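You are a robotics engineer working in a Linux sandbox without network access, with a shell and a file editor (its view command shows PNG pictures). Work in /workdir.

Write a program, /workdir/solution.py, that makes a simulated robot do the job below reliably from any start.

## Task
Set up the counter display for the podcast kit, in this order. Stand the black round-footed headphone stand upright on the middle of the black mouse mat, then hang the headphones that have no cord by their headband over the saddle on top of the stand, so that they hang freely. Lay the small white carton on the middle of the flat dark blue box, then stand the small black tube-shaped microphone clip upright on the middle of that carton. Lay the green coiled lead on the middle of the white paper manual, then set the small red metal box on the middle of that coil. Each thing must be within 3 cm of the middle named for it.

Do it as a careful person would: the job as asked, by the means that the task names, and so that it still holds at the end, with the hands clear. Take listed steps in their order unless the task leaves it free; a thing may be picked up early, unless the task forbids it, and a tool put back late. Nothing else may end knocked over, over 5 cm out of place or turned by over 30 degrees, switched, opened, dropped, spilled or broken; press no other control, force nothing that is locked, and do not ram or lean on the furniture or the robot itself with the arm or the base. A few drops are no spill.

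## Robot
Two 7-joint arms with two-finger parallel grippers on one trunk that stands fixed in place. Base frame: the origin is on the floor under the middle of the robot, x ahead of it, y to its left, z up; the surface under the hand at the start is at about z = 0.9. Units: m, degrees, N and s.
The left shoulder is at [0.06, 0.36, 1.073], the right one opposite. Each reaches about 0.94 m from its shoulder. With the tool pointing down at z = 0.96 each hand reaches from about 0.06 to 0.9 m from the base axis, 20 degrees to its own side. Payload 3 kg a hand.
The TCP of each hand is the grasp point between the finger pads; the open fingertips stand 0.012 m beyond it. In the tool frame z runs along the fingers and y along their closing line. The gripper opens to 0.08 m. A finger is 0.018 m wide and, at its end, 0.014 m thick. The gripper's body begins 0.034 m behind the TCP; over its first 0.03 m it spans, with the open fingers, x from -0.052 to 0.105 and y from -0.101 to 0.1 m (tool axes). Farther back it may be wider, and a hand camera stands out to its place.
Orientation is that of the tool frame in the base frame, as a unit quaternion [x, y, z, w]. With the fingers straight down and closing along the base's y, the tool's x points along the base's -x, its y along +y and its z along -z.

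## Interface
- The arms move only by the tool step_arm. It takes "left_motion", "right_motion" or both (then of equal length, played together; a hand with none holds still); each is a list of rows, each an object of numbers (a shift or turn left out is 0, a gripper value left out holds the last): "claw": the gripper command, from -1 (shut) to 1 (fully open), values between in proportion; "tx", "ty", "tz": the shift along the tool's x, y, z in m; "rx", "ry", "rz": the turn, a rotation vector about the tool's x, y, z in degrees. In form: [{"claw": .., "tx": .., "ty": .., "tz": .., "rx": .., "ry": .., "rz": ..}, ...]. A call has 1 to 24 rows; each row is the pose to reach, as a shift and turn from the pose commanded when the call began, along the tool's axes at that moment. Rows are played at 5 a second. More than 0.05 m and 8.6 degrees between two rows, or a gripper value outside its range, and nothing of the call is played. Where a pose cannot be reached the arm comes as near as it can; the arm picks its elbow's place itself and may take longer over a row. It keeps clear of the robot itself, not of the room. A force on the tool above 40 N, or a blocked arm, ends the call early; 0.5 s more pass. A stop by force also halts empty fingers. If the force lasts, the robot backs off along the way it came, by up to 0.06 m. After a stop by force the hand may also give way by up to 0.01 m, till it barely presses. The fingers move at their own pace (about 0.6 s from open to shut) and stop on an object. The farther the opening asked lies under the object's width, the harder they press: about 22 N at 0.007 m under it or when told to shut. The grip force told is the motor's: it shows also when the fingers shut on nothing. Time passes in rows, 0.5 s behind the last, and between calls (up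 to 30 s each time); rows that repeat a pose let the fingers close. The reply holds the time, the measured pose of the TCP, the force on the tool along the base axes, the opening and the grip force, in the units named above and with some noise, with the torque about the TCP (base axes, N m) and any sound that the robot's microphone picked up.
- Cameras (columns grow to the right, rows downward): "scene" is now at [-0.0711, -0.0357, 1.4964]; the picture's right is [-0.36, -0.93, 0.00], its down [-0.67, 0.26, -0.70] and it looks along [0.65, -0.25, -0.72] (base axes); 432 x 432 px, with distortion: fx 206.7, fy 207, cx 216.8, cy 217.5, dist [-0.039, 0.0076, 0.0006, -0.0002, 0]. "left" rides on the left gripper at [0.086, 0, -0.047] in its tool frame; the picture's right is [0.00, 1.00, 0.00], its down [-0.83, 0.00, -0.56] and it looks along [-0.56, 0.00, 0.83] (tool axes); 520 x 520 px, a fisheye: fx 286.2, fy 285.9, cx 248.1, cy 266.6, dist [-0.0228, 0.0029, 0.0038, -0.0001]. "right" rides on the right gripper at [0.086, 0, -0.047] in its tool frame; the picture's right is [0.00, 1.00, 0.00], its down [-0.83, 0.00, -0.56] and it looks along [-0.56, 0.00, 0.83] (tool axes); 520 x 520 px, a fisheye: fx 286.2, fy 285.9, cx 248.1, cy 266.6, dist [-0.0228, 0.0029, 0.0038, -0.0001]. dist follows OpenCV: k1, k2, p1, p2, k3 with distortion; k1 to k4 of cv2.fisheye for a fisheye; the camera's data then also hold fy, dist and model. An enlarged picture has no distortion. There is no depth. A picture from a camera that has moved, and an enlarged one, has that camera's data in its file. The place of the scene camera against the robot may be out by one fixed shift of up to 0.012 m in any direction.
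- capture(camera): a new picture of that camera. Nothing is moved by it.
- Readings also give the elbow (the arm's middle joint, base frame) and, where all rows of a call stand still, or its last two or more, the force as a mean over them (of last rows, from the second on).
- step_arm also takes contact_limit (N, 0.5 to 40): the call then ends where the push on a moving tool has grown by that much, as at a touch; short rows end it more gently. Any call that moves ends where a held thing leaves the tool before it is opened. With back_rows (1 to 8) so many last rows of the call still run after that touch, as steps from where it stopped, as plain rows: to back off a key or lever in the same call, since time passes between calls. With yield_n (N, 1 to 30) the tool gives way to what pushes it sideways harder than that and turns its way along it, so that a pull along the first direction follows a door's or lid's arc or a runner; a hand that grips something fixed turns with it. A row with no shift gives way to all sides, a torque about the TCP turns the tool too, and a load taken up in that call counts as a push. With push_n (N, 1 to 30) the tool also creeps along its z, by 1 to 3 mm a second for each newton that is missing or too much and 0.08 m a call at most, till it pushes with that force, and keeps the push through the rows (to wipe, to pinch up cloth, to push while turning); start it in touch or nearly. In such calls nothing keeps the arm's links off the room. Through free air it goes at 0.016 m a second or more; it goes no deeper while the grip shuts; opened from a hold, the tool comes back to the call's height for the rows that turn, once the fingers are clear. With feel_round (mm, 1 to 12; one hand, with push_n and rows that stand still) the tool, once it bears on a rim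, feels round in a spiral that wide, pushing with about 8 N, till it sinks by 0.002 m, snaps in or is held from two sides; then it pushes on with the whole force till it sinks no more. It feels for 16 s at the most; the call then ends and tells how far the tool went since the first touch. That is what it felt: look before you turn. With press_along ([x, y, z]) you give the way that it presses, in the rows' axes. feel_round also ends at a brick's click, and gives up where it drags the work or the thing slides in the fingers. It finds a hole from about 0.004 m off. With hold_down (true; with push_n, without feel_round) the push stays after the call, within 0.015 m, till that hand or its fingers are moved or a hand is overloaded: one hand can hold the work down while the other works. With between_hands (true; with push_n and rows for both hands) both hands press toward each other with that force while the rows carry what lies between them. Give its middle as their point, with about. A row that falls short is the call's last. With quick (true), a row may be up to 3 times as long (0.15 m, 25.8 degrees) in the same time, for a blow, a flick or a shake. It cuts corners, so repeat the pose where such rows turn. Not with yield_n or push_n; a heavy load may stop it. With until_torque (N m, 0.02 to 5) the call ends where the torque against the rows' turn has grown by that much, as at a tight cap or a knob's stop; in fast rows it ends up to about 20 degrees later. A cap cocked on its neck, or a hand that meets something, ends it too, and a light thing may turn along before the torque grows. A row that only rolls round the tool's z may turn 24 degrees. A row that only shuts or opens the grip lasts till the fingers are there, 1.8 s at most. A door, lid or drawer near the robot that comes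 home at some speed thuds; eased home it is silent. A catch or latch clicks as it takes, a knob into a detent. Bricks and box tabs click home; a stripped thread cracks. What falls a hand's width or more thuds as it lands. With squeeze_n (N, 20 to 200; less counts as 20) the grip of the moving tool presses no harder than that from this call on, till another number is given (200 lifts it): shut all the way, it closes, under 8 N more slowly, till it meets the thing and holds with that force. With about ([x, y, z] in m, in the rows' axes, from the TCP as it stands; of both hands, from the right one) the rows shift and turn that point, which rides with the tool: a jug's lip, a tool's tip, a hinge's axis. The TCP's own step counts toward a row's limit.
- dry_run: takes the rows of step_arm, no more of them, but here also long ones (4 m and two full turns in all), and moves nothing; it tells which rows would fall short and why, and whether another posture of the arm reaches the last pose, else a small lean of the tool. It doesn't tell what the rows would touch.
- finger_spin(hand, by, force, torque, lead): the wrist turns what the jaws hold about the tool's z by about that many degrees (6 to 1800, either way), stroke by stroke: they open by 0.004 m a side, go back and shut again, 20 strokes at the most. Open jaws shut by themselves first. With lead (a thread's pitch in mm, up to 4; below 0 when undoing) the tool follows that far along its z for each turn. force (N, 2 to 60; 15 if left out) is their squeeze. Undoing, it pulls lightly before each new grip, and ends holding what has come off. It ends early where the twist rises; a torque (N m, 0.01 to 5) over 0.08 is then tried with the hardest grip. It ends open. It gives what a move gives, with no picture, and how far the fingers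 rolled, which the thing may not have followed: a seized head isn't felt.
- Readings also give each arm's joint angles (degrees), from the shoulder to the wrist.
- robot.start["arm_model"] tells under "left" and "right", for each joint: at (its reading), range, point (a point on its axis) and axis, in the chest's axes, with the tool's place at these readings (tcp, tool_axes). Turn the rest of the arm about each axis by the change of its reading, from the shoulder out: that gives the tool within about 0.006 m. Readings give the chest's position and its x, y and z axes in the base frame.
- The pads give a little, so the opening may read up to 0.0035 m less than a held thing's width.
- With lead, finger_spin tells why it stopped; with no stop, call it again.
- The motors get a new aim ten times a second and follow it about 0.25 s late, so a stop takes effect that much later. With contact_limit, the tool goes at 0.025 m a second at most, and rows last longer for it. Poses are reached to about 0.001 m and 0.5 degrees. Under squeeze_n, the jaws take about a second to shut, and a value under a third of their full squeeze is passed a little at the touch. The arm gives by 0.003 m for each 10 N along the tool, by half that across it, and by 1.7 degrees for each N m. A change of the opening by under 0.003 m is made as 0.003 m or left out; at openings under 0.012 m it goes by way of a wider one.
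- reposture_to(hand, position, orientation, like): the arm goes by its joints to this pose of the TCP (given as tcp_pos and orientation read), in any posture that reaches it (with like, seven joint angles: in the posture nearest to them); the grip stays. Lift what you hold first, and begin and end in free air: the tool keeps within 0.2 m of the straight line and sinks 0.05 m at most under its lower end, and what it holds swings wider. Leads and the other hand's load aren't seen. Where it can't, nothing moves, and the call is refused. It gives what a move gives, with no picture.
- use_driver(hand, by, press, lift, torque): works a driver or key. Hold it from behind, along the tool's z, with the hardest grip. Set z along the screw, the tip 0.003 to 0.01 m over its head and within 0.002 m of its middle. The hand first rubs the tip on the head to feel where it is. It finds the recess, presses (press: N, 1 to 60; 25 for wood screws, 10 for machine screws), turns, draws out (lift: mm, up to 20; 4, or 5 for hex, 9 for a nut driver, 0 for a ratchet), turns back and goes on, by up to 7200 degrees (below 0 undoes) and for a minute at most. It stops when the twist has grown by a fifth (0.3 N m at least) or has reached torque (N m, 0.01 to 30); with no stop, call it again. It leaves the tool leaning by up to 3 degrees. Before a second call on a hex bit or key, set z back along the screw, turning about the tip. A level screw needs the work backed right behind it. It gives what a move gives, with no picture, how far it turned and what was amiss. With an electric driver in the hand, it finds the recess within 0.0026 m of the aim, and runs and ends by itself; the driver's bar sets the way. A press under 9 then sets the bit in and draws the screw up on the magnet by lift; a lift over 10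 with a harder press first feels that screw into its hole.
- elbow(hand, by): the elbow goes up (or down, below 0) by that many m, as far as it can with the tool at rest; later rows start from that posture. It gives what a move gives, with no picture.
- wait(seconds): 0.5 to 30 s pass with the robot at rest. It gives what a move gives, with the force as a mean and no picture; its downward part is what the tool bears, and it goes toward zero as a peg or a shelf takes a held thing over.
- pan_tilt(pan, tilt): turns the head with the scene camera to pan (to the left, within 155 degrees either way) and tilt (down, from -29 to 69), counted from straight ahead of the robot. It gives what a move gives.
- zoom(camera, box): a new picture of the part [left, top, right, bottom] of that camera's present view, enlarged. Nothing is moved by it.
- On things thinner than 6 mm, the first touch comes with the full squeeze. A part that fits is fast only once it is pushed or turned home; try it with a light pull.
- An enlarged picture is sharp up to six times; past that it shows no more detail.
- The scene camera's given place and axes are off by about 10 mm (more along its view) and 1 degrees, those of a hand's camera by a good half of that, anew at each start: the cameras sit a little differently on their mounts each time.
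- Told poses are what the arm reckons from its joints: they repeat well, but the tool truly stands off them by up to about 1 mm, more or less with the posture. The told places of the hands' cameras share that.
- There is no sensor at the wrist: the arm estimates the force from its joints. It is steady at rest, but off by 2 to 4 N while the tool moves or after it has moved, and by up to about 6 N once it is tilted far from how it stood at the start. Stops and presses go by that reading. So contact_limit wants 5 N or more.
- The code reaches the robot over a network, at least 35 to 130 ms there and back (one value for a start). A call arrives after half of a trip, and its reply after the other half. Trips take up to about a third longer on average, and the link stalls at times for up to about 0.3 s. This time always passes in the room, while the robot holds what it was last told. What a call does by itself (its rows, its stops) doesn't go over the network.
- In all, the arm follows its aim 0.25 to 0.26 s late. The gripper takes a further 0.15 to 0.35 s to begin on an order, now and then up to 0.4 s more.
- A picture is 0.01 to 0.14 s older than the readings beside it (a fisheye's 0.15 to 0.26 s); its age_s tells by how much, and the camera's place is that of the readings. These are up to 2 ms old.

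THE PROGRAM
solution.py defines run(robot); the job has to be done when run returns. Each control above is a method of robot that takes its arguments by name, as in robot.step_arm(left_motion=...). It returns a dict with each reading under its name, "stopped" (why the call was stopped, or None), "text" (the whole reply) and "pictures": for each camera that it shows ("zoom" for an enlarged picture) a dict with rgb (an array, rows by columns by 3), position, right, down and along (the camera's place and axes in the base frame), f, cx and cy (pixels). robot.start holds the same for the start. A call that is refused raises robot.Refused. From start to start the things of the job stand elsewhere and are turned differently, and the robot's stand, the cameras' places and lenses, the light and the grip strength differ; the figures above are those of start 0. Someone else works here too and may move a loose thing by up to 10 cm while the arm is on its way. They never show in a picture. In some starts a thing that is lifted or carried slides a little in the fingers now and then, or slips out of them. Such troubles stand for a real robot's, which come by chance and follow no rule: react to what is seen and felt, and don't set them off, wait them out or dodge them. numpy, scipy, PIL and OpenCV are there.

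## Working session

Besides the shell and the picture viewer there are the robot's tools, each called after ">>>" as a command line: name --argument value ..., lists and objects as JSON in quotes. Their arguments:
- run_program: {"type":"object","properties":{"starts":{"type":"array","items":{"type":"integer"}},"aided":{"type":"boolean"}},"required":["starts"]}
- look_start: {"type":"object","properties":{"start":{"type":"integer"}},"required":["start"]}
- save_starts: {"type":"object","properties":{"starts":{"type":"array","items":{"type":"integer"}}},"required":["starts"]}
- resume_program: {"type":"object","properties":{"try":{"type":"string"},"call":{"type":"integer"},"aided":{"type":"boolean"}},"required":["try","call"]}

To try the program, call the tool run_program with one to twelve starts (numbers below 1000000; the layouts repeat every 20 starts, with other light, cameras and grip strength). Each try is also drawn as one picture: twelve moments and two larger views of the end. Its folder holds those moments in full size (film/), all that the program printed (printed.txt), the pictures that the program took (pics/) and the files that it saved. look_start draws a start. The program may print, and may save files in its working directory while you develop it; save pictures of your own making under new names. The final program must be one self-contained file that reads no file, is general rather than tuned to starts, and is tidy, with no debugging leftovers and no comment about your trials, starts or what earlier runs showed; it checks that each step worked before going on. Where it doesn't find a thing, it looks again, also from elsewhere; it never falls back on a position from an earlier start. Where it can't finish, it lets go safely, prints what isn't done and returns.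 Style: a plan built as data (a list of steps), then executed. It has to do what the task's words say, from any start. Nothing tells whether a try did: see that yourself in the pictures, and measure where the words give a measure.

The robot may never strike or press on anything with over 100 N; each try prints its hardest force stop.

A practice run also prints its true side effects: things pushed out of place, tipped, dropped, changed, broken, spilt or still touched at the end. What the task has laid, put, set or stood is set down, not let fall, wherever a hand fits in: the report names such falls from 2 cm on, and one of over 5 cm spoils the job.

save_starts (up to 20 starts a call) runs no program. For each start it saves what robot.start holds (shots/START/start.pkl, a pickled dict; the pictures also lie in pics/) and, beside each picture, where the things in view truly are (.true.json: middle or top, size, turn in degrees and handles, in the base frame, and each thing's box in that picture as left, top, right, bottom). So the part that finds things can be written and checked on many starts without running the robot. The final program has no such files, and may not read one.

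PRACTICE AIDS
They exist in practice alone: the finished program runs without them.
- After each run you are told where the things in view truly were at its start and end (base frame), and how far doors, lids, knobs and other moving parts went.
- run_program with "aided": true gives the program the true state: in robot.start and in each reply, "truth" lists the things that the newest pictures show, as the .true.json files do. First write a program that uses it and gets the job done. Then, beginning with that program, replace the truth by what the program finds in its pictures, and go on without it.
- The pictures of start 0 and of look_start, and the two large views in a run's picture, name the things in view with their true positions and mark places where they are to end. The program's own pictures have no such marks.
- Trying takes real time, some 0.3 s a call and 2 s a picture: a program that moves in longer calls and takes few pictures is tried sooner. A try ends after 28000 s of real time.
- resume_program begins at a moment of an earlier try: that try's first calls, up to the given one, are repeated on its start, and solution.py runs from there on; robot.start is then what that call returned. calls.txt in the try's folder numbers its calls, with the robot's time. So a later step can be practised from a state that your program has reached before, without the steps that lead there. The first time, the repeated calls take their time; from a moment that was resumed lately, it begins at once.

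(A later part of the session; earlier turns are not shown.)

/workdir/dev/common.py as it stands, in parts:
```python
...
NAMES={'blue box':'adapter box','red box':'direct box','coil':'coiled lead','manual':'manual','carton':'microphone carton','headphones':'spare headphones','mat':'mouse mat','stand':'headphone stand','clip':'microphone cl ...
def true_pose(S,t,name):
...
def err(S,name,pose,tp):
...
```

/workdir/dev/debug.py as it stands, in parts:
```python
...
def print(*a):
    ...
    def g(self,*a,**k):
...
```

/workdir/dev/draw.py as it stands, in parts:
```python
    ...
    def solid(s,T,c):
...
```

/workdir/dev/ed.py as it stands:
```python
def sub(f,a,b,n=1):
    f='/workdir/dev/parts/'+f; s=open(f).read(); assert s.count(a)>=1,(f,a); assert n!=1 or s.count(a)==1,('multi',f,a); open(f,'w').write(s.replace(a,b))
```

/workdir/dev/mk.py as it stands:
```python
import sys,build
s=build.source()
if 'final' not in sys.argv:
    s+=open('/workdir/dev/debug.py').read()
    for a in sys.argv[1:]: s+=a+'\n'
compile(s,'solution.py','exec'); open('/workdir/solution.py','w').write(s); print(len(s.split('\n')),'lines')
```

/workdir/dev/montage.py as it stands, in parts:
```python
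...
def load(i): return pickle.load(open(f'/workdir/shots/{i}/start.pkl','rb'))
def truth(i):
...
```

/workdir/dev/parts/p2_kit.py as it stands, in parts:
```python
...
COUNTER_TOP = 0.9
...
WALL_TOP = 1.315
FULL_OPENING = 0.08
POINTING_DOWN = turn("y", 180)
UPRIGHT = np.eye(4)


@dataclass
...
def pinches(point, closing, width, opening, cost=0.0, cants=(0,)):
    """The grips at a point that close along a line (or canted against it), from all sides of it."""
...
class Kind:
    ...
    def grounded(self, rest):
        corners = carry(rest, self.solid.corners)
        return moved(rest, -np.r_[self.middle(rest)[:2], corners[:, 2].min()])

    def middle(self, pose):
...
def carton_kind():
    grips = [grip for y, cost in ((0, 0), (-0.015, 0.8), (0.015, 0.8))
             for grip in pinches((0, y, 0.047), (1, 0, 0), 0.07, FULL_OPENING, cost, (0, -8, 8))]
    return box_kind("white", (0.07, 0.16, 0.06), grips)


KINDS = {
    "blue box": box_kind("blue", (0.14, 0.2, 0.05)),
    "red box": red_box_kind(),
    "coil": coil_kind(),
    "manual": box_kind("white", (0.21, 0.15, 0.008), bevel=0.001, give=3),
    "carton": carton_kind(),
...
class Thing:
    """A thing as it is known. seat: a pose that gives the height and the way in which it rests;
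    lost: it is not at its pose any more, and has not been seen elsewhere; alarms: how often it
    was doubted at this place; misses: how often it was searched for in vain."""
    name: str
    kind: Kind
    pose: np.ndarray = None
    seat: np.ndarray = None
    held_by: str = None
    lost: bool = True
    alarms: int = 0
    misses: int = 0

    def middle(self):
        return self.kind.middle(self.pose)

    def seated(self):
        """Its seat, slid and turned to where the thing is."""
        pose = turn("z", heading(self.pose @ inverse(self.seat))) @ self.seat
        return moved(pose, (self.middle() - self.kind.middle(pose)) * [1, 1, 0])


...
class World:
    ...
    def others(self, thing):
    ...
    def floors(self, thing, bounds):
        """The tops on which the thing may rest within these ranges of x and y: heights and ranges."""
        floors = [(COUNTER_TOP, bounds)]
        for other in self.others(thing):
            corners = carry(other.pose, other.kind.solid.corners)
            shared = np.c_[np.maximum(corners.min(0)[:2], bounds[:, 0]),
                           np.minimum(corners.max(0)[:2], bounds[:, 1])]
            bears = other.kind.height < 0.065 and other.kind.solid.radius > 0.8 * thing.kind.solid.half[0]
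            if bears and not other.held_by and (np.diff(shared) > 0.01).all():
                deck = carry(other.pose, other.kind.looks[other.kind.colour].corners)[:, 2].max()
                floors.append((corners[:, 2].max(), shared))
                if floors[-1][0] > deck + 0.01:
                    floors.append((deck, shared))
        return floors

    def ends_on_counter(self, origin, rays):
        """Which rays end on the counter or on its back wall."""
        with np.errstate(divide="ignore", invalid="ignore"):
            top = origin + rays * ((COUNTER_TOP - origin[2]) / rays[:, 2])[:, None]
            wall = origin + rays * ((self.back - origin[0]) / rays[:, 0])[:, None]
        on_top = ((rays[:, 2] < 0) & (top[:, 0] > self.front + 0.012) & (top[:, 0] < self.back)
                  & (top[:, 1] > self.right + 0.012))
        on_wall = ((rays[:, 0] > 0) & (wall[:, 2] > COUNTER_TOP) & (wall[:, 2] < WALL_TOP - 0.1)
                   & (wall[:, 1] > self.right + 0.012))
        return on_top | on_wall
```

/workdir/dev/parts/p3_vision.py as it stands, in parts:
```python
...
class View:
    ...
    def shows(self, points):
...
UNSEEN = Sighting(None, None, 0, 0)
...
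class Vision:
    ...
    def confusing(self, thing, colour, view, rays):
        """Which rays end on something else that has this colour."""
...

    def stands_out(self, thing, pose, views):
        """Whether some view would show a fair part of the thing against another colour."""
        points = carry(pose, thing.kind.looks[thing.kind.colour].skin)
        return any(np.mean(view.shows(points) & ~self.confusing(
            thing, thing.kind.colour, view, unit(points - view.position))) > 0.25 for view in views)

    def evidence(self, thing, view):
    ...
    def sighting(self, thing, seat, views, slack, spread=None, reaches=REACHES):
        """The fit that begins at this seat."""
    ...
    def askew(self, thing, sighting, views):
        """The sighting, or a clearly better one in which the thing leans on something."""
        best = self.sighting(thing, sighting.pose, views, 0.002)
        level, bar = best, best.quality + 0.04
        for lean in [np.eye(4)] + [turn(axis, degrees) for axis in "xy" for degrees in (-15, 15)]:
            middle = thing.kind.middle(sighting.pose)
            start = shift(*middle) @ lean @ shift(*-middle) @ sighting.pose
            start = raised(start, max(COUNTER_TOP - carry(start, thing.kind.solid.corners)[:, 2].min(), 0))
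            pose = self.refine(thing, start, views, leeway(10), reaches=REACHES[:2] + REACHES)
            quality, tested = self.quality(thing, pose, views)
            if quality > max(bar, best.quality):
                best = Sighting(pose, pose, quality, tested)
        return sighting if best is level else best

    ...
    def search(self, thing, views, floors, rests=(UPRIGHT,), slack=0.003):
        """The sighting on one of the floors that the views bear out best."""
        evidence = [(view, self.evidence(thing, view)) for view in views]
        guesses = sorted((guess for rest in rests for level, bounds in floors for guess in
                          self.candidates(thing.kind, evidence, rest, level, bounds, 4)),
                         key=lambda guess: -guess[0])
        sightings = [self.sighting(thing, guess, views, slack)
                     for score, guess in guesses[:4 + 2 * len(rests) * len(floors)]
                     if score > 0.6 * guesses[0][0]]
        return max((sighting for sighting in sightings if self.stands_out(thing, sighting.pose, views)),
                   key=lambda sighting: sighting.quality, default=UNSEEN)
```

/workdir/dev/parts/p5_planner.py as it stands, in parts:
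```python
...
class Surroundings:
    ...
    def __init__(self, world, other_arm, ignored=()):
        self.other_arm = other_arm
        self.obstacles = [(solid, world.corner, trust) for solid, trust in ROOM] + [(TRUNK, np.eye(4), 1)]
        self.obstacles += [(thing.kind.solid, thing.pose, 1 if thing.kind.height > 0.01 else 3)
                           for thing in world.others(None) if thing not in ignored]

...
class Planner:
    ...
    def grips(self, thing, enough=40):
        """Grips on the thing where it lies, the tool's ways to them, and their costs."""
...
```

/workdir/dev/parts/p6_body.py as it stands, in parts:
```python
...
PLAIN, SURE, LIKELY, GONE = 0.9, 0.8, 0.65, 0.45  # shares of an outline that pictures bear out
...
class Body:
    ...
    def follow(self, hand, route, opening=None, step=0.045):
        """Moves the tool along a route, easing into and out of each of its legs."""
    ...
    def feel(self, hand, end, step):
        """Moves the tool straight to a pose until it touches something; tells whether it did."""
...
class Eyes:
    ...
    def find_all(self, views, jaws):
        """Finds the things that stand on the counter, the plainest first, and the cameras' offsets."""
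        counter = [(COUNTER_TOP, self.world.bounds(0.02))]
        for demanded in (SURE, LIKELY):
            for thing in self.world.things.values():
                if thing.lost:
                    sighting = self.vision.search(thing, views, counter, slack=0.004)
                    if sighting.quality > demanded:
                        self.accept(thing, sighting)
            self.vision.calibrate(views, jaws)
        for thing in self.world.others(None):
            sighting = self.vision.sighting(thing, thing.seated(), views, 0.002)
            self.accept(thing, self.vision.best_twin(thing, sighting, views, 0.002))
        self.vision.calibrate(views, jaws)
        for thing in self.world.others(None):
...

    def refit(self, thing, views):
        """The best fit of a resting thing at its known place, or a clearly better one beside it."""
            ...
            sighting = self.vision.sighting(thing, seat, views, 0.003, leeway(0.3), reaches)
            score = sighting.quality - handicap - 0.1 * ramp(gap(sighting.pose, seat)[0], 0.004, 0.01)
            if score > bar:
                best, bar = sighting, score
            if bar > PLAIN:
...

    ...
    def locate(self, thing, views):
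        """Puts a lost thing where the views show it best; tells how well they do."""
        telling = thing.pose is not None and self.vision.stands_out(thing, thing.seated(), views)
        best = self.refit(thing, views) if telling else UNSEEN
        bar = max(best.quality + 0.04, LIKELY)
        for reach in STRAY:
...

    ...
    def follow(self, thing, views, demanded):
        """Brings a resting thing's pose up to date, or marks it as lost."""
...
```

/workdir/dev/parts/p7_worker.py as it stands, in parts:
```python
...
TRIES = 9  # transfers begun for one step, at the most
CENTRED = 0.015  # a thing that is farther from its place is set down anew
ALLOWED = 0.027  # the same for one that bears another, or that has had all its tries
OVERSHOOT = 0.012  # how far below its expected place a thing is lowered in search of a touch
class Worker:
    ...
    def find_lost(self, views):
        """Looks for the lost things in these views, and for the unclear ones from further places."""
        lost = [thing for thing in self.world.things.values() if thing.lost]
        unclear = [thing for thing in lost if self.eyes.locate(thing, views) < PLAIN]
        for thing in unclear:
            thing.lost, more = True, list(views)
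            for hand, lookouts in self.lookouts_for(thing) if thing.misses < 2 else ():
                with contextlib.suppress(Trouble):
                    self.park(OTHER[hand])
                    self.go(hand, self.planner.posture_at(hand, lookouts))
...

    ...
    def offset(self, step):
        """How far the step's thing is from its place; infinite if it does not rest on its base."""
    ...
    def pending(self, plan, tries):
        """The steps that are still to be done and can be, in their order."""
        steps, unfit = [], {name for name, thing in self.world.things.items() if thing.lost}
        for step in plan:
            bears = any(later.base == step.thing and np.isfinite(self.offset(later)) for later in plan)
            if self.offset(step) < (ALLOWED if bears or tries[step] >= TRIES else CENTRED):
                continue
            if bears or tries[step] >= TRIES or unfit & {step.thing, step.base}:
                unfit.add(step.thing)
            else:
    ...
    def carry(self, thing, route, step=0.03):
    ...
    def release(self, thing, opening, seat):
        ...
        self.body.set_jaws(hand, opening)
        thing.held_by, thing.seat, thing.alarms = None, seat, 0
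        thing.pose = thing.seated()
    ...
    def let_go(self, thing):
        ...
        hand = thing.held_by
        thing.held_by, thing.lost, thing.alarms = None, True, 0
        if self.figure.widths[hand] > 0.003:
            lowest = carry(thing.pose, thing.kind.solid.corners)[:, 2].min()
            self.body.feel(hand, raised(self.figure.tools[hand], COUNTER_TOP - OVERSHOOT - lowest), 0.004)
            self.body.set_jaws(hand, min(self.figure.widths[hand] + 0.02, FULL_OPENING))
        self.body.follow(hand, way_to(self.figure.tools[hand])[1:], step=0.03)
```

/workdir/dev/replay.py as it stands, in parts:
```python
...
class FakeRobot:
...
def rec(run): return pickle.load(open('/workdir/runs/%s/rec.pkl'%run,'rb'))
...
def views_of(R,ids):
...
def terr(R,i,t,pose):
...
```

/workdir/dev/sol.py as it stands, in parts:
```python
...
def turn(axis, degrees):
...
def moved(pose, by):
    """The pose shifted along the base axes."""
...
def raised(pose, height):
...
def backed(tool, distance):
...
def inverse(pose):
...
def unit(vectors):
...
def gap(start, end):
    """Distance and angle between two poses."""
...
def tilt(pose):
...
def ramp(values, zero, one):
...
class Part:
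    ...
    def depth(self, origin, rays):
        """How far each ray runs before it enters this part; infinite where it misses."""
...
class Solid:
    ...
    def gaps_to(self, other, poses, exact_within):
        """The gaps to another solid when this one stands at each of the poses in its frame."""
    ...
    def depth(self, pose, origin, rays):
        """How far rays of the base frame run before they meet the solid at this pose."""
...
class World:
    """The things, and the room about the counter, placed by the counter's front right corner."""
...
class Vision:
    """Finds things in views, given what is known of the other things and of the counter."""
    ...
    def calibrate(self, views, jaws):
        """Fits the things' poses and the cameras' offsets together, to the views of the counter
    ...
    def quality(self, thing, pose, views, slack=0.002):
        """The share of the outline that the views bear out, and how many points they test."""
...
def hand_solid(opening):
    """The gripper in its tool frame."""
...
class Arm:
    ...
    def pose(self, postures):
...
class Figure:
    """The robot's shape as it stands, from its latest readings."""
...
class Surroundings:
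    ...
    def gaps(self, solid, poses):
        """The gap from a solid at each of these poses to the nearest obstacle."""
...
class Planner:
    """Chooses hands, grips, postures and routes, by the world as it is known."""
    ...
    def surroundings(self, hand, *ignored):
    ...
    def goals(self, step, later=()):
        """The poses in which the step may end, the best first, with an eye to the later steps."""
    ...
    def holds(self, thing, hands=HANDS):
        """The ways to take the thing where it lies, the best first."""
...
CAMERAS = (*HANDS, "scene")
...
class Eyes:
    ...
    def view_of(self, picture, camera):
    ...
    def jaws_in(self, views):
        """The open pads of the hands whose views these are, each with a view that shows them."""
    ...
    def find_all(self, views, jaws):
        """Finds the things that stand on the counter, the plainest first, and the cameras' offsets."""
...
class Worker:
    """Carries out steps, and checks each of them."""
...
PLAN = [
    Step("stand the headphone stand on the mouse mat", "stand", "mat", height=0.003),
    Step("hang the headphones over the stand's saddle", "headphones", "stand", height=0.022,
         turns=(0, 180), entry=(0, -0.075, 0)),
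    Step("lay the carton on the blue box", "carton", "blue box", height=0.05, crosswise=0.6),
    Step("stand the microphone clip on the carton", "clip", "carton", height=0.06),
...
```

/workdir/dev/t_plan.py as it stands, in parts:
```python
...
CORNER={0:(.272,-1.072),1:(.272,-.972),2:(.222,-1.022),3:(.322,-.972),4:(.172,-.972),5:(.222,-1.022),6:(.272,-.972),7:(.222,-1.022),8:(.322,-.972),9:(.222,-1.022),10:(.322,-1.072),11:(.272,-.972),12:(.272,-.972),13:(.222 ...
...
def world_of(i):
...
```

```bash
cd /workdir/dev; cat > e.py <<'E'
from ed import sub
sub('p2_kit.py','''            bears = other.kind.height < 0.065 and other.kind.solid.radius > 0.8 * thing.kind.solid.half[0]
''','''            bears = (FLAT < other.kind.height < 0.065
                     and other.kind.solid.radius > 0.8 * thing.kind.solid.half[0])
''')
sub('p2_kit.py','''FULL_OPENING = 0.08
''','''FLAT = 0.01  # things lower than this are hardly in the way
FULL_OPENING = 0.08
''')
sub('p5_planner.py','1 if thing.kind.height > 0.01 else 3','1 if thing.kind.height > FLAT else 3')
sub('p2_kit.py','''    def ends_on_counter(self''','''    def bedded(self, thing, pose):
        """The pose, lifted onto any flat thing that lies under its middle."""
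        middle, lift = thing.kind.middle(pose), 0
        for other in self.others(thing):
            if other.kind.height < FLAT:
                top = middle[2] + 1 - other.kind.solid.depth(other.pose, middle + UP, -UP[None])[0]
                lift = max(lift, top - thing.kind.bottom(pose))
        return raised(pose, lift)

    def has_room(self, thing, pose):
        """Whether the thing could be at this pose without being sunk in the counter or another thing."""
        return thing.kind.bottom(pose) > COUNTER_TOP - 0.006 and all(
            thing.kind.solid.gaps_to(other.kind.solid, inverse(other.pose) @ pose[None], 0.001)[0] > -0.012
            for other in self.others(thing))

    def ends_on_counter(self''')
sub('p2_kit.py','''UPRIGHT = np.eye(4)
''','''UPRIGHT = np.eye(4)
UP = np.array([0, 0, 1.0])
''')
sub('p2_kit.py','''        corners = carry(rest, self.solid.corners)
        return moved(rest, -np.r_[self.middle(rest)[:2], corners[:, 2].min()])
''','''        return moved(rest, -np.r_[self.middle(rest)[:2], self.bottom(rest)])

    def bottom(self, pose):
        return carry(pose, self.solid.corners)[:, 2].min()
''')
sub('p3_vision.py','''            start = raised(start, max(COUNTER_TOP - carry(start, thing.kind.solid.corners)[:, 2].min(), 0))
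''','''            start = raised(start, max(COUNTER_TOP - thing.kind.bottom(start), 0))
''')
sub('p3_vision.py','''            if quality > max(bar, best.quality):
''','''            if quality > max(bar, best.quality) and self.credible(thing, pose, views):
''')
sub('p3_vision.py','''    def stands_out(self, thing, pose, views):
        """Whether some view would show a fair part of the thing against another colour."""
        points = carry(pose, thing.kind.looks[thing.kind.colour].skin)
        return any(np.mean(view.shows(points) & ~self.confusing(
            thing, thing.kind.colour, view, unit(points - view.position))) > 0.25 for view in views)
''','''    def credible(self, thing, pose, views):
        """Whether the thing has room there, and some view would show a fair part of it in contrast."""
        colour = thing.kind.colour
        points = carry(pose, thing.kind.looks[colour].skin)
        return self.world.has_room(thing, pose) and any(
            np.mean(view.shows(points) & ~self.confusing(thing, colour, view, unit(points - view.position)))
            > 0.25 for view in views)
''')
sub('p3_vision.py','self.stands_out(','self.credible(')
sub('p3_vision.py','''        sightings = [self.sighting(thing, guess, views, slack)
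''','''        sightings = [self.sighting(thing, self.world.bedded(thing, guess), views, slack)
''')
sub('p6_body.py','''        telling = thing.pose is not None and self.vision.stands_out(thing, thing.seated(), views)
        best = self.refit(thing, views) if telling else UNSEEN
''','''        best = UNSEEN
        if thing.pose is not None and not thing.fell and self.vision.credible(thing, thing.pose, views):
            best = self.refit(thing, views)
''')
sub('p6_body.py','''            score = sighting.quality - handicap - 0.1 * ramp(gap(sighting.pose, seat)[0], 0.004, 0.01)
''','''            leap = ramp(gap(sighting.pose, seat)[0], 0.004, 0.01) if len(views) == 1 else 0
            score = sighting.quality - handicap - 0.1 * leap
''')
sub('p2_kit.py','''    lost: it is not at its pose any more, and has not been seen elsewhere; alarms: how often it
    was doubted at this place; misses: how often it was searched for in vain."""''','''    lost: it is not at its pose any more, and has not been seen elsewhere; fell: it slipped, and
    has not been set down since; alarms: how often it was doubted at this place; misses: how often
    it was searched for in vain."""''')
sub('p2_kit.py','''    lost: bool = True
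''','''    lost: bool = True
    fell: bool = False
''')
sub('p7_worker.py','''        for thing in self.world.others(None):
            self.eyes.follow(thing, views, SURE)
        self.find_lost(views)
''','''        lost = [thing for thing in self.world.things.values() if thing.lost]
        for thing in lost:
            self.eyes.locate(thing, views)
        for thing in self.world.others(None):
            self.eyes.follow(thing, views, PLAIN if thing in lost else SURE)
        self.find_lost(views)
''')
sub('p7_worker.py','''            if self.offset(step) < (ALLOWED if bears or tries[step] >= TRIES else CENTRED):
                continue
            if bears or tries[step] >= TRIES or unfit & {step.thing, step.base}:
''','''            final = bears or tries[step] >= TRIES
            if self.offset(step) < (ALLOWED if final else 0 if things[step.thing].fell else CENTRED):
                continue
            if final or unfit & {step.thing, step.base}:
''')
sub('p7_worker.py','''        steps, unfit = [], {name for name, thing in self.world.things.items() if thing.lost}
''','''        things = self.world.things
        steps, unfit = [], {name for name, thing in things.items() if thing.lost}
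''')
sub('p7_worker.py','thing.held_by, thing.seat, thing.alarms = None, seat, 0','thing.held_by, thing.seat, thing.fell, thing.alarms = None, seat, False, 0')
sub('p7_worker.py','thing.held_by, thing.lost, thing.alarms = None, True, 0','thing.held_by, thing.lost, thing.fell, thing.alarms = None, True, True, 0')
sub('p7_worker.py','''            lowest = carry(thing.pose, thing.kind.solid.corners)[:, 2].min()
            self.body.feel(hand, raised(self.figure.tools[hand], COUNTER_TOP - OVERSHOOT - lowest), 0.004)
''','''            way_down = thing.kind.bottom(thing.pose) - COUNTER_TOP + OVERSHOOT
            self.body.feel(hand, raised(self.figure.tools[hand], -way_down), 0.004)
''')
sub('p2_kit.py','''             for grip in pinches((0, y, 0.047), (1, 0, 0), 0.07, FULL_OPENING, cost, (0, -8, 8))]
''','''             for grip in pinches((0, y, 0.047), (1, 0, 0), 0.07, FULL_OPENING, cost, (0, -8, 8))]
    grips += pinches((0, 0, 0.05), (1, 0, 0), 0.072, FULL_OPENING, 0, (-18, 18))
''')
E
python e.py; cat > t.py <<'E'
from replay import *
k=KINDS['carton']; print([(round(180-tilt(g.tool)),round(1000*hand_solid(g.opening).gaps_to(k.solid,g.tool[None],0.01).min(),1)) for g in k.grips[-96:] if 180-tilt(g.tool)<35])
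class FR(FakeRobot): pass
for run,n in (('020_start15',81),('020_start15',125),('020_start15',178),('020_start32',122),('020_start32',168),('020_start32',272),('018_start12',59),('017_start17',124)):
    R=rec(run); i=[j for j,f in enumerate(R['frames']) if f['n']==n][0]
    w,vs=views_of(R,[i-2,i-1,i]); t0=time.time()
    lost=[t for t in w.world.things.values() if t.lost]
    for t in lost: t.fell=True; print(run,n,'first',t.name,round(w.eyes.locate(t,vs),2),terr(R,i,t,t.pose))
    for t in w.world.others(None): w.eyes.follow(t,vs,PLAIN if t in lost else SURE)
    for t in w.world.things.values():
        if t.lost: print('   again',t.name,round(w.eyes.locate(t,vs),2),terr(R,i,t,t.pose))
E
python t.py
```

```text
[(18, np.float64(-0.7)), (18, np.float64(-0.7)), (23, np.float64(-0.7)), (23, np.float64(-0.7)), (35, np.float64(-11.3)), (35, np.float64(-10.0)), (35, np.float64(-16.1)), (35, np.float64(-18.6)), (23, np.float64(-1.1)), (23, np.float64(-1.8)), (18, np.float64(-0.7)), (18, np.float64(-0.7)), (23, np.float64(-0.7)), (23, np.float64(-0.7)), (35, np.float64(-11.3)), (35, np.float64(-10.0)), (35, np.float64(-16.1)), (35, np.float64(-18.6)), (23, np.float64(-1.1)), (23, np.float64(-1.8))]
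020_start15 81 first carton 0.97 [ 0.739 -0.085  0.98 ] y162 t0 ERR [-3. -1.  0.] yaw -17.0 tilt 0
020_start15 125 first coil 0.92 [ 0.517 -0.48   0.926] y0 t0 ERR [-3. -2.  3.] yaw -1.0 tilt 0
020_start15 178 first red box 0.95 [ 0.526 -0.445  0.954] y146 t0 ERR [-3. -1.  4.] yaw 148.0 tilt 2
020_start32 122 first carton 0.98 [0.829 0.053 0.93 ] y2 t0 ERR [-0.  1. -0.] yaw 2.0 tilt 0
020_start32 168 first coil 0.92 [ 0.544 -0.628  0.925] y110 t0 ERR [-2.  1.  0.] yaw 114.0 tilt 1
020_start32 272 first red box 0.93 [ 0.514 -0.606  0.954] y80 t0 ERR [-2.  1.  3.] yaw -98.0 tilt 6
018_start12 59 first clip 0.87 [0.377 0.199 0.918] y160 t89 ERR [-165. -191.  -52.] yaw 22.0 tilt 0
   again clip 0.84 [0.53  0.393 0.972] y83 t89 ERR [-12.   3.   2.] yaw 22.0 tilt 0
017_start17 124 first headphones 0 [ 0.474 -0.25   1.052] y42 t0 ERR [ 125.  225. 1015.] yaw -147.0 tilt 101
   again headphones 0 [ 0.474 -0.25   1.052] y42 t0 ERR [ 125.  225. 1015.] yaw -147.0 tilt 101
```

```bash
cd /workdir/dev; cat > t.py <<'E'
from replay import *
k=KINDS['carton']
for c in (14,18):
  for z in (0.046,0.049,0.052):
    best=[]
    for x in np.arange(-.004,.0041,.0005):
        g=pinches((x,0,z),(1,0,0),.07,.08,0,(c,))[0]
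        gp=min(hand_solid(.08).gaps_to(k.solid,np.array([backed(g.tool,d) for d in (0,.012,.025)]),0.01))
        e=carry(inverse(g.tool),np.array([[.035,0,.06],[-.035,0,.06]]))
        best.append((round(gp*1000,1),round(x*1000,1),(e[:,2]*1000).round().tolist(),g.tool[:3,2].round(2).tolist()))
    print(c,z,max(best))
E
python t.py
```

```text
14 0.046 (np.float64(1.7), np.float64(1.0), [-22.0, -5.0], [-0.24, 0.0, -0.97])
14 0.049 (np.float64(1.9), np.float64(1.5), [-19.0, -2.0], [-0.24, 0.0, -0.97])
14 0.052 (np.float64(2.4), np.float64(1.5), [-16.0, 1.0], [-0.24, 0.0, -0.97])
18 0.046 (np.float64(0.8), np.float64(1.5), [-24.0, -2.0], [-0.31, 0.0, -0.95])
18 0.049 (np.float64(1.3), np.float64(2.0), [-21.0, 1.0], [-0.31, 0.0, -0.95])
18 0.052 (np.float64(1.8), np.float64(2.5), [-18.0, 4.0], [-0.31, 0.0, -0.95])
```

```bash
cd /workdir/dev; cat > e.py <<'E'
from ed import sub
sub('p2_kit.py','''    grips += pinches((0, 0, 0.05), (1, 0, 0), 0.072, FULL_OPENING, 0, (-18, 18))
''','')
E
python e.py; cat > t_move.py <<'E'
# offline: thing moved by 5-10 cm just before its step; are there holds?
from t_plan import *
rng=np.random.default_rng(int(sys.argv[1])); bad={}; N=8
for i in map(int,sys.argv[2:]):
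    W=world_of(i); P=Planner(W,Figure(load(i)))
    for k,st in enumerate(PLAN):
        th=W.things[st.thing]; p0=th.pose
        for _ in range(N):
            for _ in range(100):
                a=rng.uniform(0,2*np.pi); th.pose=moved(p0,rng.uniform(.05,.1)*np.array([np.cos(a),np.sin(a),0]))@turn('z',rng.normal(0,5))
                if carry(th.pose,th.kind.solid.corners)[:,0].min()>W.front and P.surroundings('left',th).gaps(th.kind.solid,raised(th.pose,.001)[None])[0]>0.005: break
            H=P.holds(th)
            if not H:
                g=len(P.grips(th)[0]); near=min(W.others(th),key=lambda o:th.kind.solid.gaps_to(o.kind.solid,(inverse(o.pose)@th.pose)[None],.1)[0]+(o.kind.height<FLAT))
                bad.setdefault(st.thing,[]).append('%d:w%.2f %s%s'%(i,W.back-th.pose[0,3],near.name[:4],' reach' if g else ''))
        th.pose=p0; th.pose=P.goals(st,PLAN[k+1:])[0].pose
for n,b in bad.items(): print(n,len(b),'of',N*len(sys.argv[2:]),b)
E
(python t_move.py 0 0 1 2 3 4 5 6 7 8 9 > /tmp/a.txt & python t_move.py 1 10 11 12 13 14 15 16 17 18 19 > /tmp/b.txt; wait); cat /tmp/a.txt /tmp/b.txt
```

```text
carton 1 of 80 ['3:w0.11 blue reach']
red box 2 of 80 ['7:w0.24 blue', '7:w0.27 blue']
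red box 3 of 80 ['11:w0.17 blue', '15:w0.07 blue', '15:w0.08 blue']
carton 6 of 80 ['14:w0.06 blue', '14:w0.06 blue', '18:w0.05 blue', '18:w0.07 blue', '18:w0.04 blue', '18:w0.05 blue']
```

```bash
cd /workdir/dev; cat > t_find.py <<'E'
from t_plan import *
from replay import FakeRobot
for i in map(int,sys.argv[1:]):
    s=load(i); t=truth(i); w=Worker(FakeRobot(s)); e=w.eyes; t0=time.time()
    views=[e.view_of(s['pictures'][c],c) for c in CAMERAS]; jaws=e.jaws_in(views)
    Vision(World(0,0)).calibrate(views,jaws)
    e.world=World(*CORNER[i%20]); e.vision=Vision(e.world); e.find_all(views,jaws); line=''
    for n,th in e.world.things.items():
        if th.lost: line+=' %s NONE!!'%n; continue
        q=e.vision.quality(th,th.pose,views)[0]
        if n in NAMES:
            d,a=err(S,n,th.pose,true_pose(S,t,n))
            if np.hypot(*d[:2])>8 or abs(a)>6 or q<0.8: line+=' %s %d,%d,%d q%d%s'%(n[:3],d[0],d[1],a,q*100,'!!' if np.hypot(*d[:2])>15 or abs(a)>12 else '')
    if line: print(i,line,flush=True)
E
(python t_find.py $(seq 0 19) > /tmp/a.txt & python t_find.py $(seq 20 39) > /tmp/b.txt; wait); cat /tmp/a.txt /tmp/b.txt
```

```text
1  car 9,2,0 q96
4  manual NONE!!
5  coi 2,-1,-6 q95
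7  coi 2,-1,-6 q94
8  man 1,0,0 q79
12  blu 8,0,0 q98
14  blu 9,-1,0 q98 car 8,0,0 q98
16  red 5,0,0 q74 cli 7,3,0 q93
18  mixer NONE!!
19  headphones NONE!!
22  coi 5,0,8 q89
38  mixer NONE!!
```

```bash
cd /workdir/dev; python mk.py "_DROP={'carton':0.55,'clip':0.6,'coil':0.55,'red box':0.7,'headphones':0.7}"
```

```text
2164 lines
```

>>> run_program --starts '[35,27,30]' --aided true

```text
start 35: the program ran to its end; ended at 400 s after 221 calls; force stops 0; side effects: none; picture: runs/021_start35/film.png
truly, at the start (base frame, m): headphone stand middle [0.551, 0.32, 1.011], turned -57.0 degrees; mouse mat middle [0.421, 0.055, 0.901], turned -98.0 degrees; spare headphones middle [0.409, -0.219, 1.004], turned 1.0 degrees; headphone stand saddle top [0.551, 0.32, 1.121], turned -57.0 degrees; microphone carton middle [0.717, 0.13, 0.93], turned 0.0 degrees; adapter box middle [0.747, -0.14, 0.925], turned 158.0 degrees; microphone clip middle [0.339, 0.472, 0.935], turned 158.0 degrees; coiled lead middle [0.606, -0.649, 0.915], turned -4.0 degrees; manual middle [0.511, -0.454, 0.904], turned -91.0 degrees; direct box middle [0.777, -0.343, 0.912], turned 92.0 degrees
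truly, at the end (base frame, m): headphone stand middle [0.419, 0.055, 1.014], turned 22.0 degrees; mouse mat middle [0.421, 0.055, 0.901], turned -98.0 degrees; spare headphones middle [0.419, 0.055, 1.032], turned -155.0 degrees; headphone stand saddle top [0.419, 0.055, 1.124], turned 22.0 degrees; microphone carton middle [0.746, -0.14, 0.98], turned -22.0 degrees; adapter box middle [0.747, -0.14, 0.925], turned 158.0 degrees; microphone clip middle [0.744, -0.138, 1.045], turned -138.0 degrees; coiled lead middle [0.512, -0.453, 0.923], turned -1.0 degrees; manual middle [0.511, -0.453, 0.904], turned -91.0 degrees; direct box middle [0.513, -0.449, 0.95], turned 156.0 degrees; rear case latch middle [0.17, -0.726, 1.174], turned to -0.0 degrees (shut 0.0, open 80.0)
truly, parts that move: rear case latch turns from 0 (shut) to 80 (open) degrees: -0 at the start, -0 to -0 on the way, -0 at the end; channel four level knob turns from 0 (shut) to 270 (open) degrees: 110 at the start, 110 to 110 on the way, 110 at the end; channel four bass knob turns from 0 (shut) to 270 (open) degrees: 70 at the start, 70 to 70 on the way, 70 at the end; channel four treble knob turns from 0 (shut) to 270 (open) degrees: 135 at the start, 135 to 135 on the way, 135 at the end; channel three level knob turns from 0 (shut) to 270 (open) degrees: 160 at the start, 160 to 160 on the way, 160 at the end; channel three bass knob turns from 0 (shut) to 270 (open) degrees: 110 at the start, 110 to 110 on the way, 110 at the end; channel three treble knob turns from 0 (shut) to 270 (open) degrees: 70 at the start, 70 to 70 on the way, 70 at the end; channel four input slides from 0 (shut) to 0 (open) mm: -0 at the start, -0 to -0 on the way, -0 at the end
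hang the headphones over the stand's saddle: headphones slipped in the fingers
lay the carton on the blue box: carton slipped in the fingers
stand the microphone clip on the carton: clip slipped in the fingers
lay the coiled lead on the manual: coil slipped in the fingers
lay the coiled lead on the manual: coil slipped in the fingers
set the red box on the coil: red box slipped in the fingers

start 27: the program ran to its end; ended at 438 s after 245 calls; force stops 0; side effects: none; picture: runs/021_start27/film.png
truly, at the start (base frame, m): headphone stand middle [0.491, 0.019, 1.011], turned 89.0 degrees; mouse mat middle [0.344, -0.171, 0.901], turned 150.0 degrees; spare headphones middle [0.354, -0.363, 1.004], turned -169.0 degrees; headphone stand saddle top [0.491, 0.019, 1.121], turned 89.0 degrees; microphone carton middle [0.678, -0.052, 0.93], turned 0.0 degrees; adapter box middle [0.747, -0.331, 0.925], turned 18.0 degrees; microphone clip middle [0.266, 0.086, 0.935], turned 35.0 degrees; coiled lead middle [0.667, -0.696, 0.915], turned -66.0 degrees; manual middle [0.452, -0.709, 0.906], turned -88.0 degrees; direct box middle [0.579, -0.374, 0.912], turned 78.0 degrees
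truly, at the end (base frame, m): headphone stand middle [0.345, -0.171, 1.014], turned 29.0 degrees; mouse mat middle [0.344, -0.171, 0.901], turned 150.0 degrees; spare headphones middle [0.354, -0.187, 1.032], turned 33.0 degrees; headphone stand saddle top [0.345, -0.171, 1.124], turned 29.0 degrees; microphone carton middle [0.748, -0.33, 0.98], turned 49.0 degrees; adapter box middle [0.747, -0.331, 0.925], turned 18.0 degrees; microphone clip middle [0.748, -0.33, 1.045], turned 33.0 degrees; coiled lead middle [0.456, -0.708, 0.923], turned -58.0 degrees; manual middle [0.454, -0.708, 0.904], turned -88.0 degrees; direct box middle [0.46, -0.709, 0.946], turned 99.0 degrees
truly, parts that move: rear case latch turns from 0 (shut) to 80 (open) degrees: -0 at the start, -0 to -0 on the way, -0 at the end; channel four level knob turns from 0 (shut) to 270 (open) degrees: 110 at the start, 110 to 110 on the way, 110 at the end; channel four bass knob turns from 0 (shut) to 270 (open) degrees: 70 at the start, 70 to 70 on the way, 70 at the end; channel four treble knob turns from 0 (shut) to 270 (open) degrees: 135 at the start, 135 to 135 on the way, 135 at the end; channel three level knob turns from 0 (shut) to 270 (open) degrees: 160 at the start, 160 to 160 on the way, 160 at the end; channel three bass knob turns from 0 (shut) to 270 (open) degrees: 110 at the start, 110 to 110 on the way, 110 at the end; channel four input slides from 0 (shut) to 0 (open) mm: -0 at the start, -0 to -0 on the way, -0 at the end; channel three input slides from 0 (shut) to 0 (open) mm: -0 at the start, -0 to -0 on the way, -0 at the end
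hang the headphones over the stand's saddle: headphones slipped in the fingers
lay the carton on the blue box: carton slipped in the fingers
hang the headphones over the stand's saddle: no way to move the headphones
hang the headphones over the stand's saddle: no way to move the headphones
hang the headphones over the stand's saddle: no way to move the headphones
hang the headphones over the stand's saddle: no way to move the headphones
hang the headphones over the stand's saddle: no way to move the headphones
hang the headphones over the stand's saddle: no way to move the headphones
hang the headphones over the stand's saddle: no way to move the headphones
stand the microphone clip on the carton: clip slipped in the fingers
lay the coiled lead on the manual: coil slipped in the fingers
set the red box on the coil: red box slipped in the fingers

start 30: the program ran to its end; ended at 507 s after 296 calls; force stops 0; side effects: mic carton tipped; picture: runs/021_start30/film.png
truly, at the start (base frame, m): headphone stand middle [0.393, 0.185, 1.011], turned -169.0 degrees; mouse mat middle [0.423, -0.04, 0.901], turned 97.0 degrees; spare headphones middle [0.413, -0.382, 1.004], turned 8.0 degrees; headphone stand saddle top [0.393, 0.185, 1.121], turned -169.0 degrees; microphone carton middle [0.778, 0.163, 0.93], turned 0.0 degrees; adapter box middle [0.708, -0.142, 0.925], turned -99.0 degrees; microphone clip middle [0.431, 0.419, 0.935], turned 42.0 degrees; coiled lead middle [0.731, -0.689, 0.915], turned 32.0 degrees; manual middle [0.45, -0.755, 0.907], turned 67.0 degrees; direct box middle [0.621, -0.354, 0.912], turned -117.0 degrees
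truly, at the end (base frame, m): headphone stand middle [0.423, -0.04, 1.014], turned 37.0 degrees; mouse mat middle [0.423, -0.04, 0.901], turned 97.0 degrees; spare headphones middle [0.437, -0.058, 1.032], turned -140.0 degrees; headphone stand saddle top [0.423, -0.041, 1.124], turned 37.0 degrees; microphone carton middle [0.728, 0.036, 0.935], turned -88.0 degrees; adapter box middle [0.708, -0.142, 0.925], turned -98.0 degrees; microphone clip middle [0.431, 0.419, 0.935], turned 42.0 degrees; coiled lead middle [0.45, -0.759, 0.926], turned 36.0 degrees; manual middle [0.45, -0.755, 0.907], turned 67.0 degrees; direct box middle [0.448, -0.761, 0.953], turned -127.0 degrees; boom forearm middle [0.199, 0.595, 1.275], turned to -0.0 degrees (shut -40.0, open 60.0); rear case latch middle [0.22, -0.826, 1.174], turned to -0.0 degrees (shut 0.0, open 80.0)
truly, parts that move: rear case latch turns from 0 (shut) to 80 (open) degrees: -0 at the start, -0 to -0 on the way, -0 at the end; boom forearm turns from -40 (shut) to 60 (open) degrees: -0 at the start, -0 to -0 on the way, -0 at the end; channel four level knob turns from 0 (shut) to 270 (open) degrees: 110 at the start, 110 to 110 on the way, 110 at the end; channel four bass knob turns from 0 (shut) to 270 (open) degrees: 70 at the start, 70 to 70 on the way, 70 at the end; channel three level knob turns from 0 (shut) to 270 (open) degrees: 160 at the start, 160 to 160 on the way, 160 at the end; channel four treble knob turns from 0 (shut) to 270 (open) degrees: 135 at the start, 135 to 135 on the way, 135 at the end; channel three bass knob turns from 0 (shut) to 270 (open) degrees: 110 at the start, 110 to 110 on the way, 110 at the end; channel two level knob turns from 0 (shut) to 270 (open) degrees: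 135 at the start, 135 to 135 on the way, 135 at the end
hang the headphones over the stand's saddle: headphones slipped in the fingers
lay the carton on the blue box: carton slipped in the fingers
hang the headphones over the stand's saddle: no way to move the headphones
hang the headphones over the stand's saddle: no way to move the headphones
hang the headphones over the stand's saddle: no way to move the headphones
hang the headphones over the stand's saddle: no way to move the headphones
hang the headphones over the stand's saddle: no way to move the headphones
hang the headphones over the stand's saddle: no way to move the headphones
hang the headphones over the stand's saddle: no way to move the headphones
lay the carton on the blue box: the fingers did not close on the carton as they should
lay the carton on the blue box: the fingers did not close on the carton as they should
lay the carton on the blue box: the fingers did not close on the carton as they should
lay the carton on the blue box: the fingers did not close on the carton as they should
lay the carton on the blue box: the fingers did not close on the carton as they should
lay the carton on the blue box: the fingers did not close on the carton as they should
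lay the carton on the blue box: the fingers did not close on the carton as they should
lay the carton on the blue box: the fingers did not close on the carton as they should
lay the coiled lead on the manual: coil slipped in the fingers
set the red box on the coil: red box slipped in the fingers
NOT DONE: lay the carton on the blue box
NOT DONE: stand the microphone clip on the carton
```

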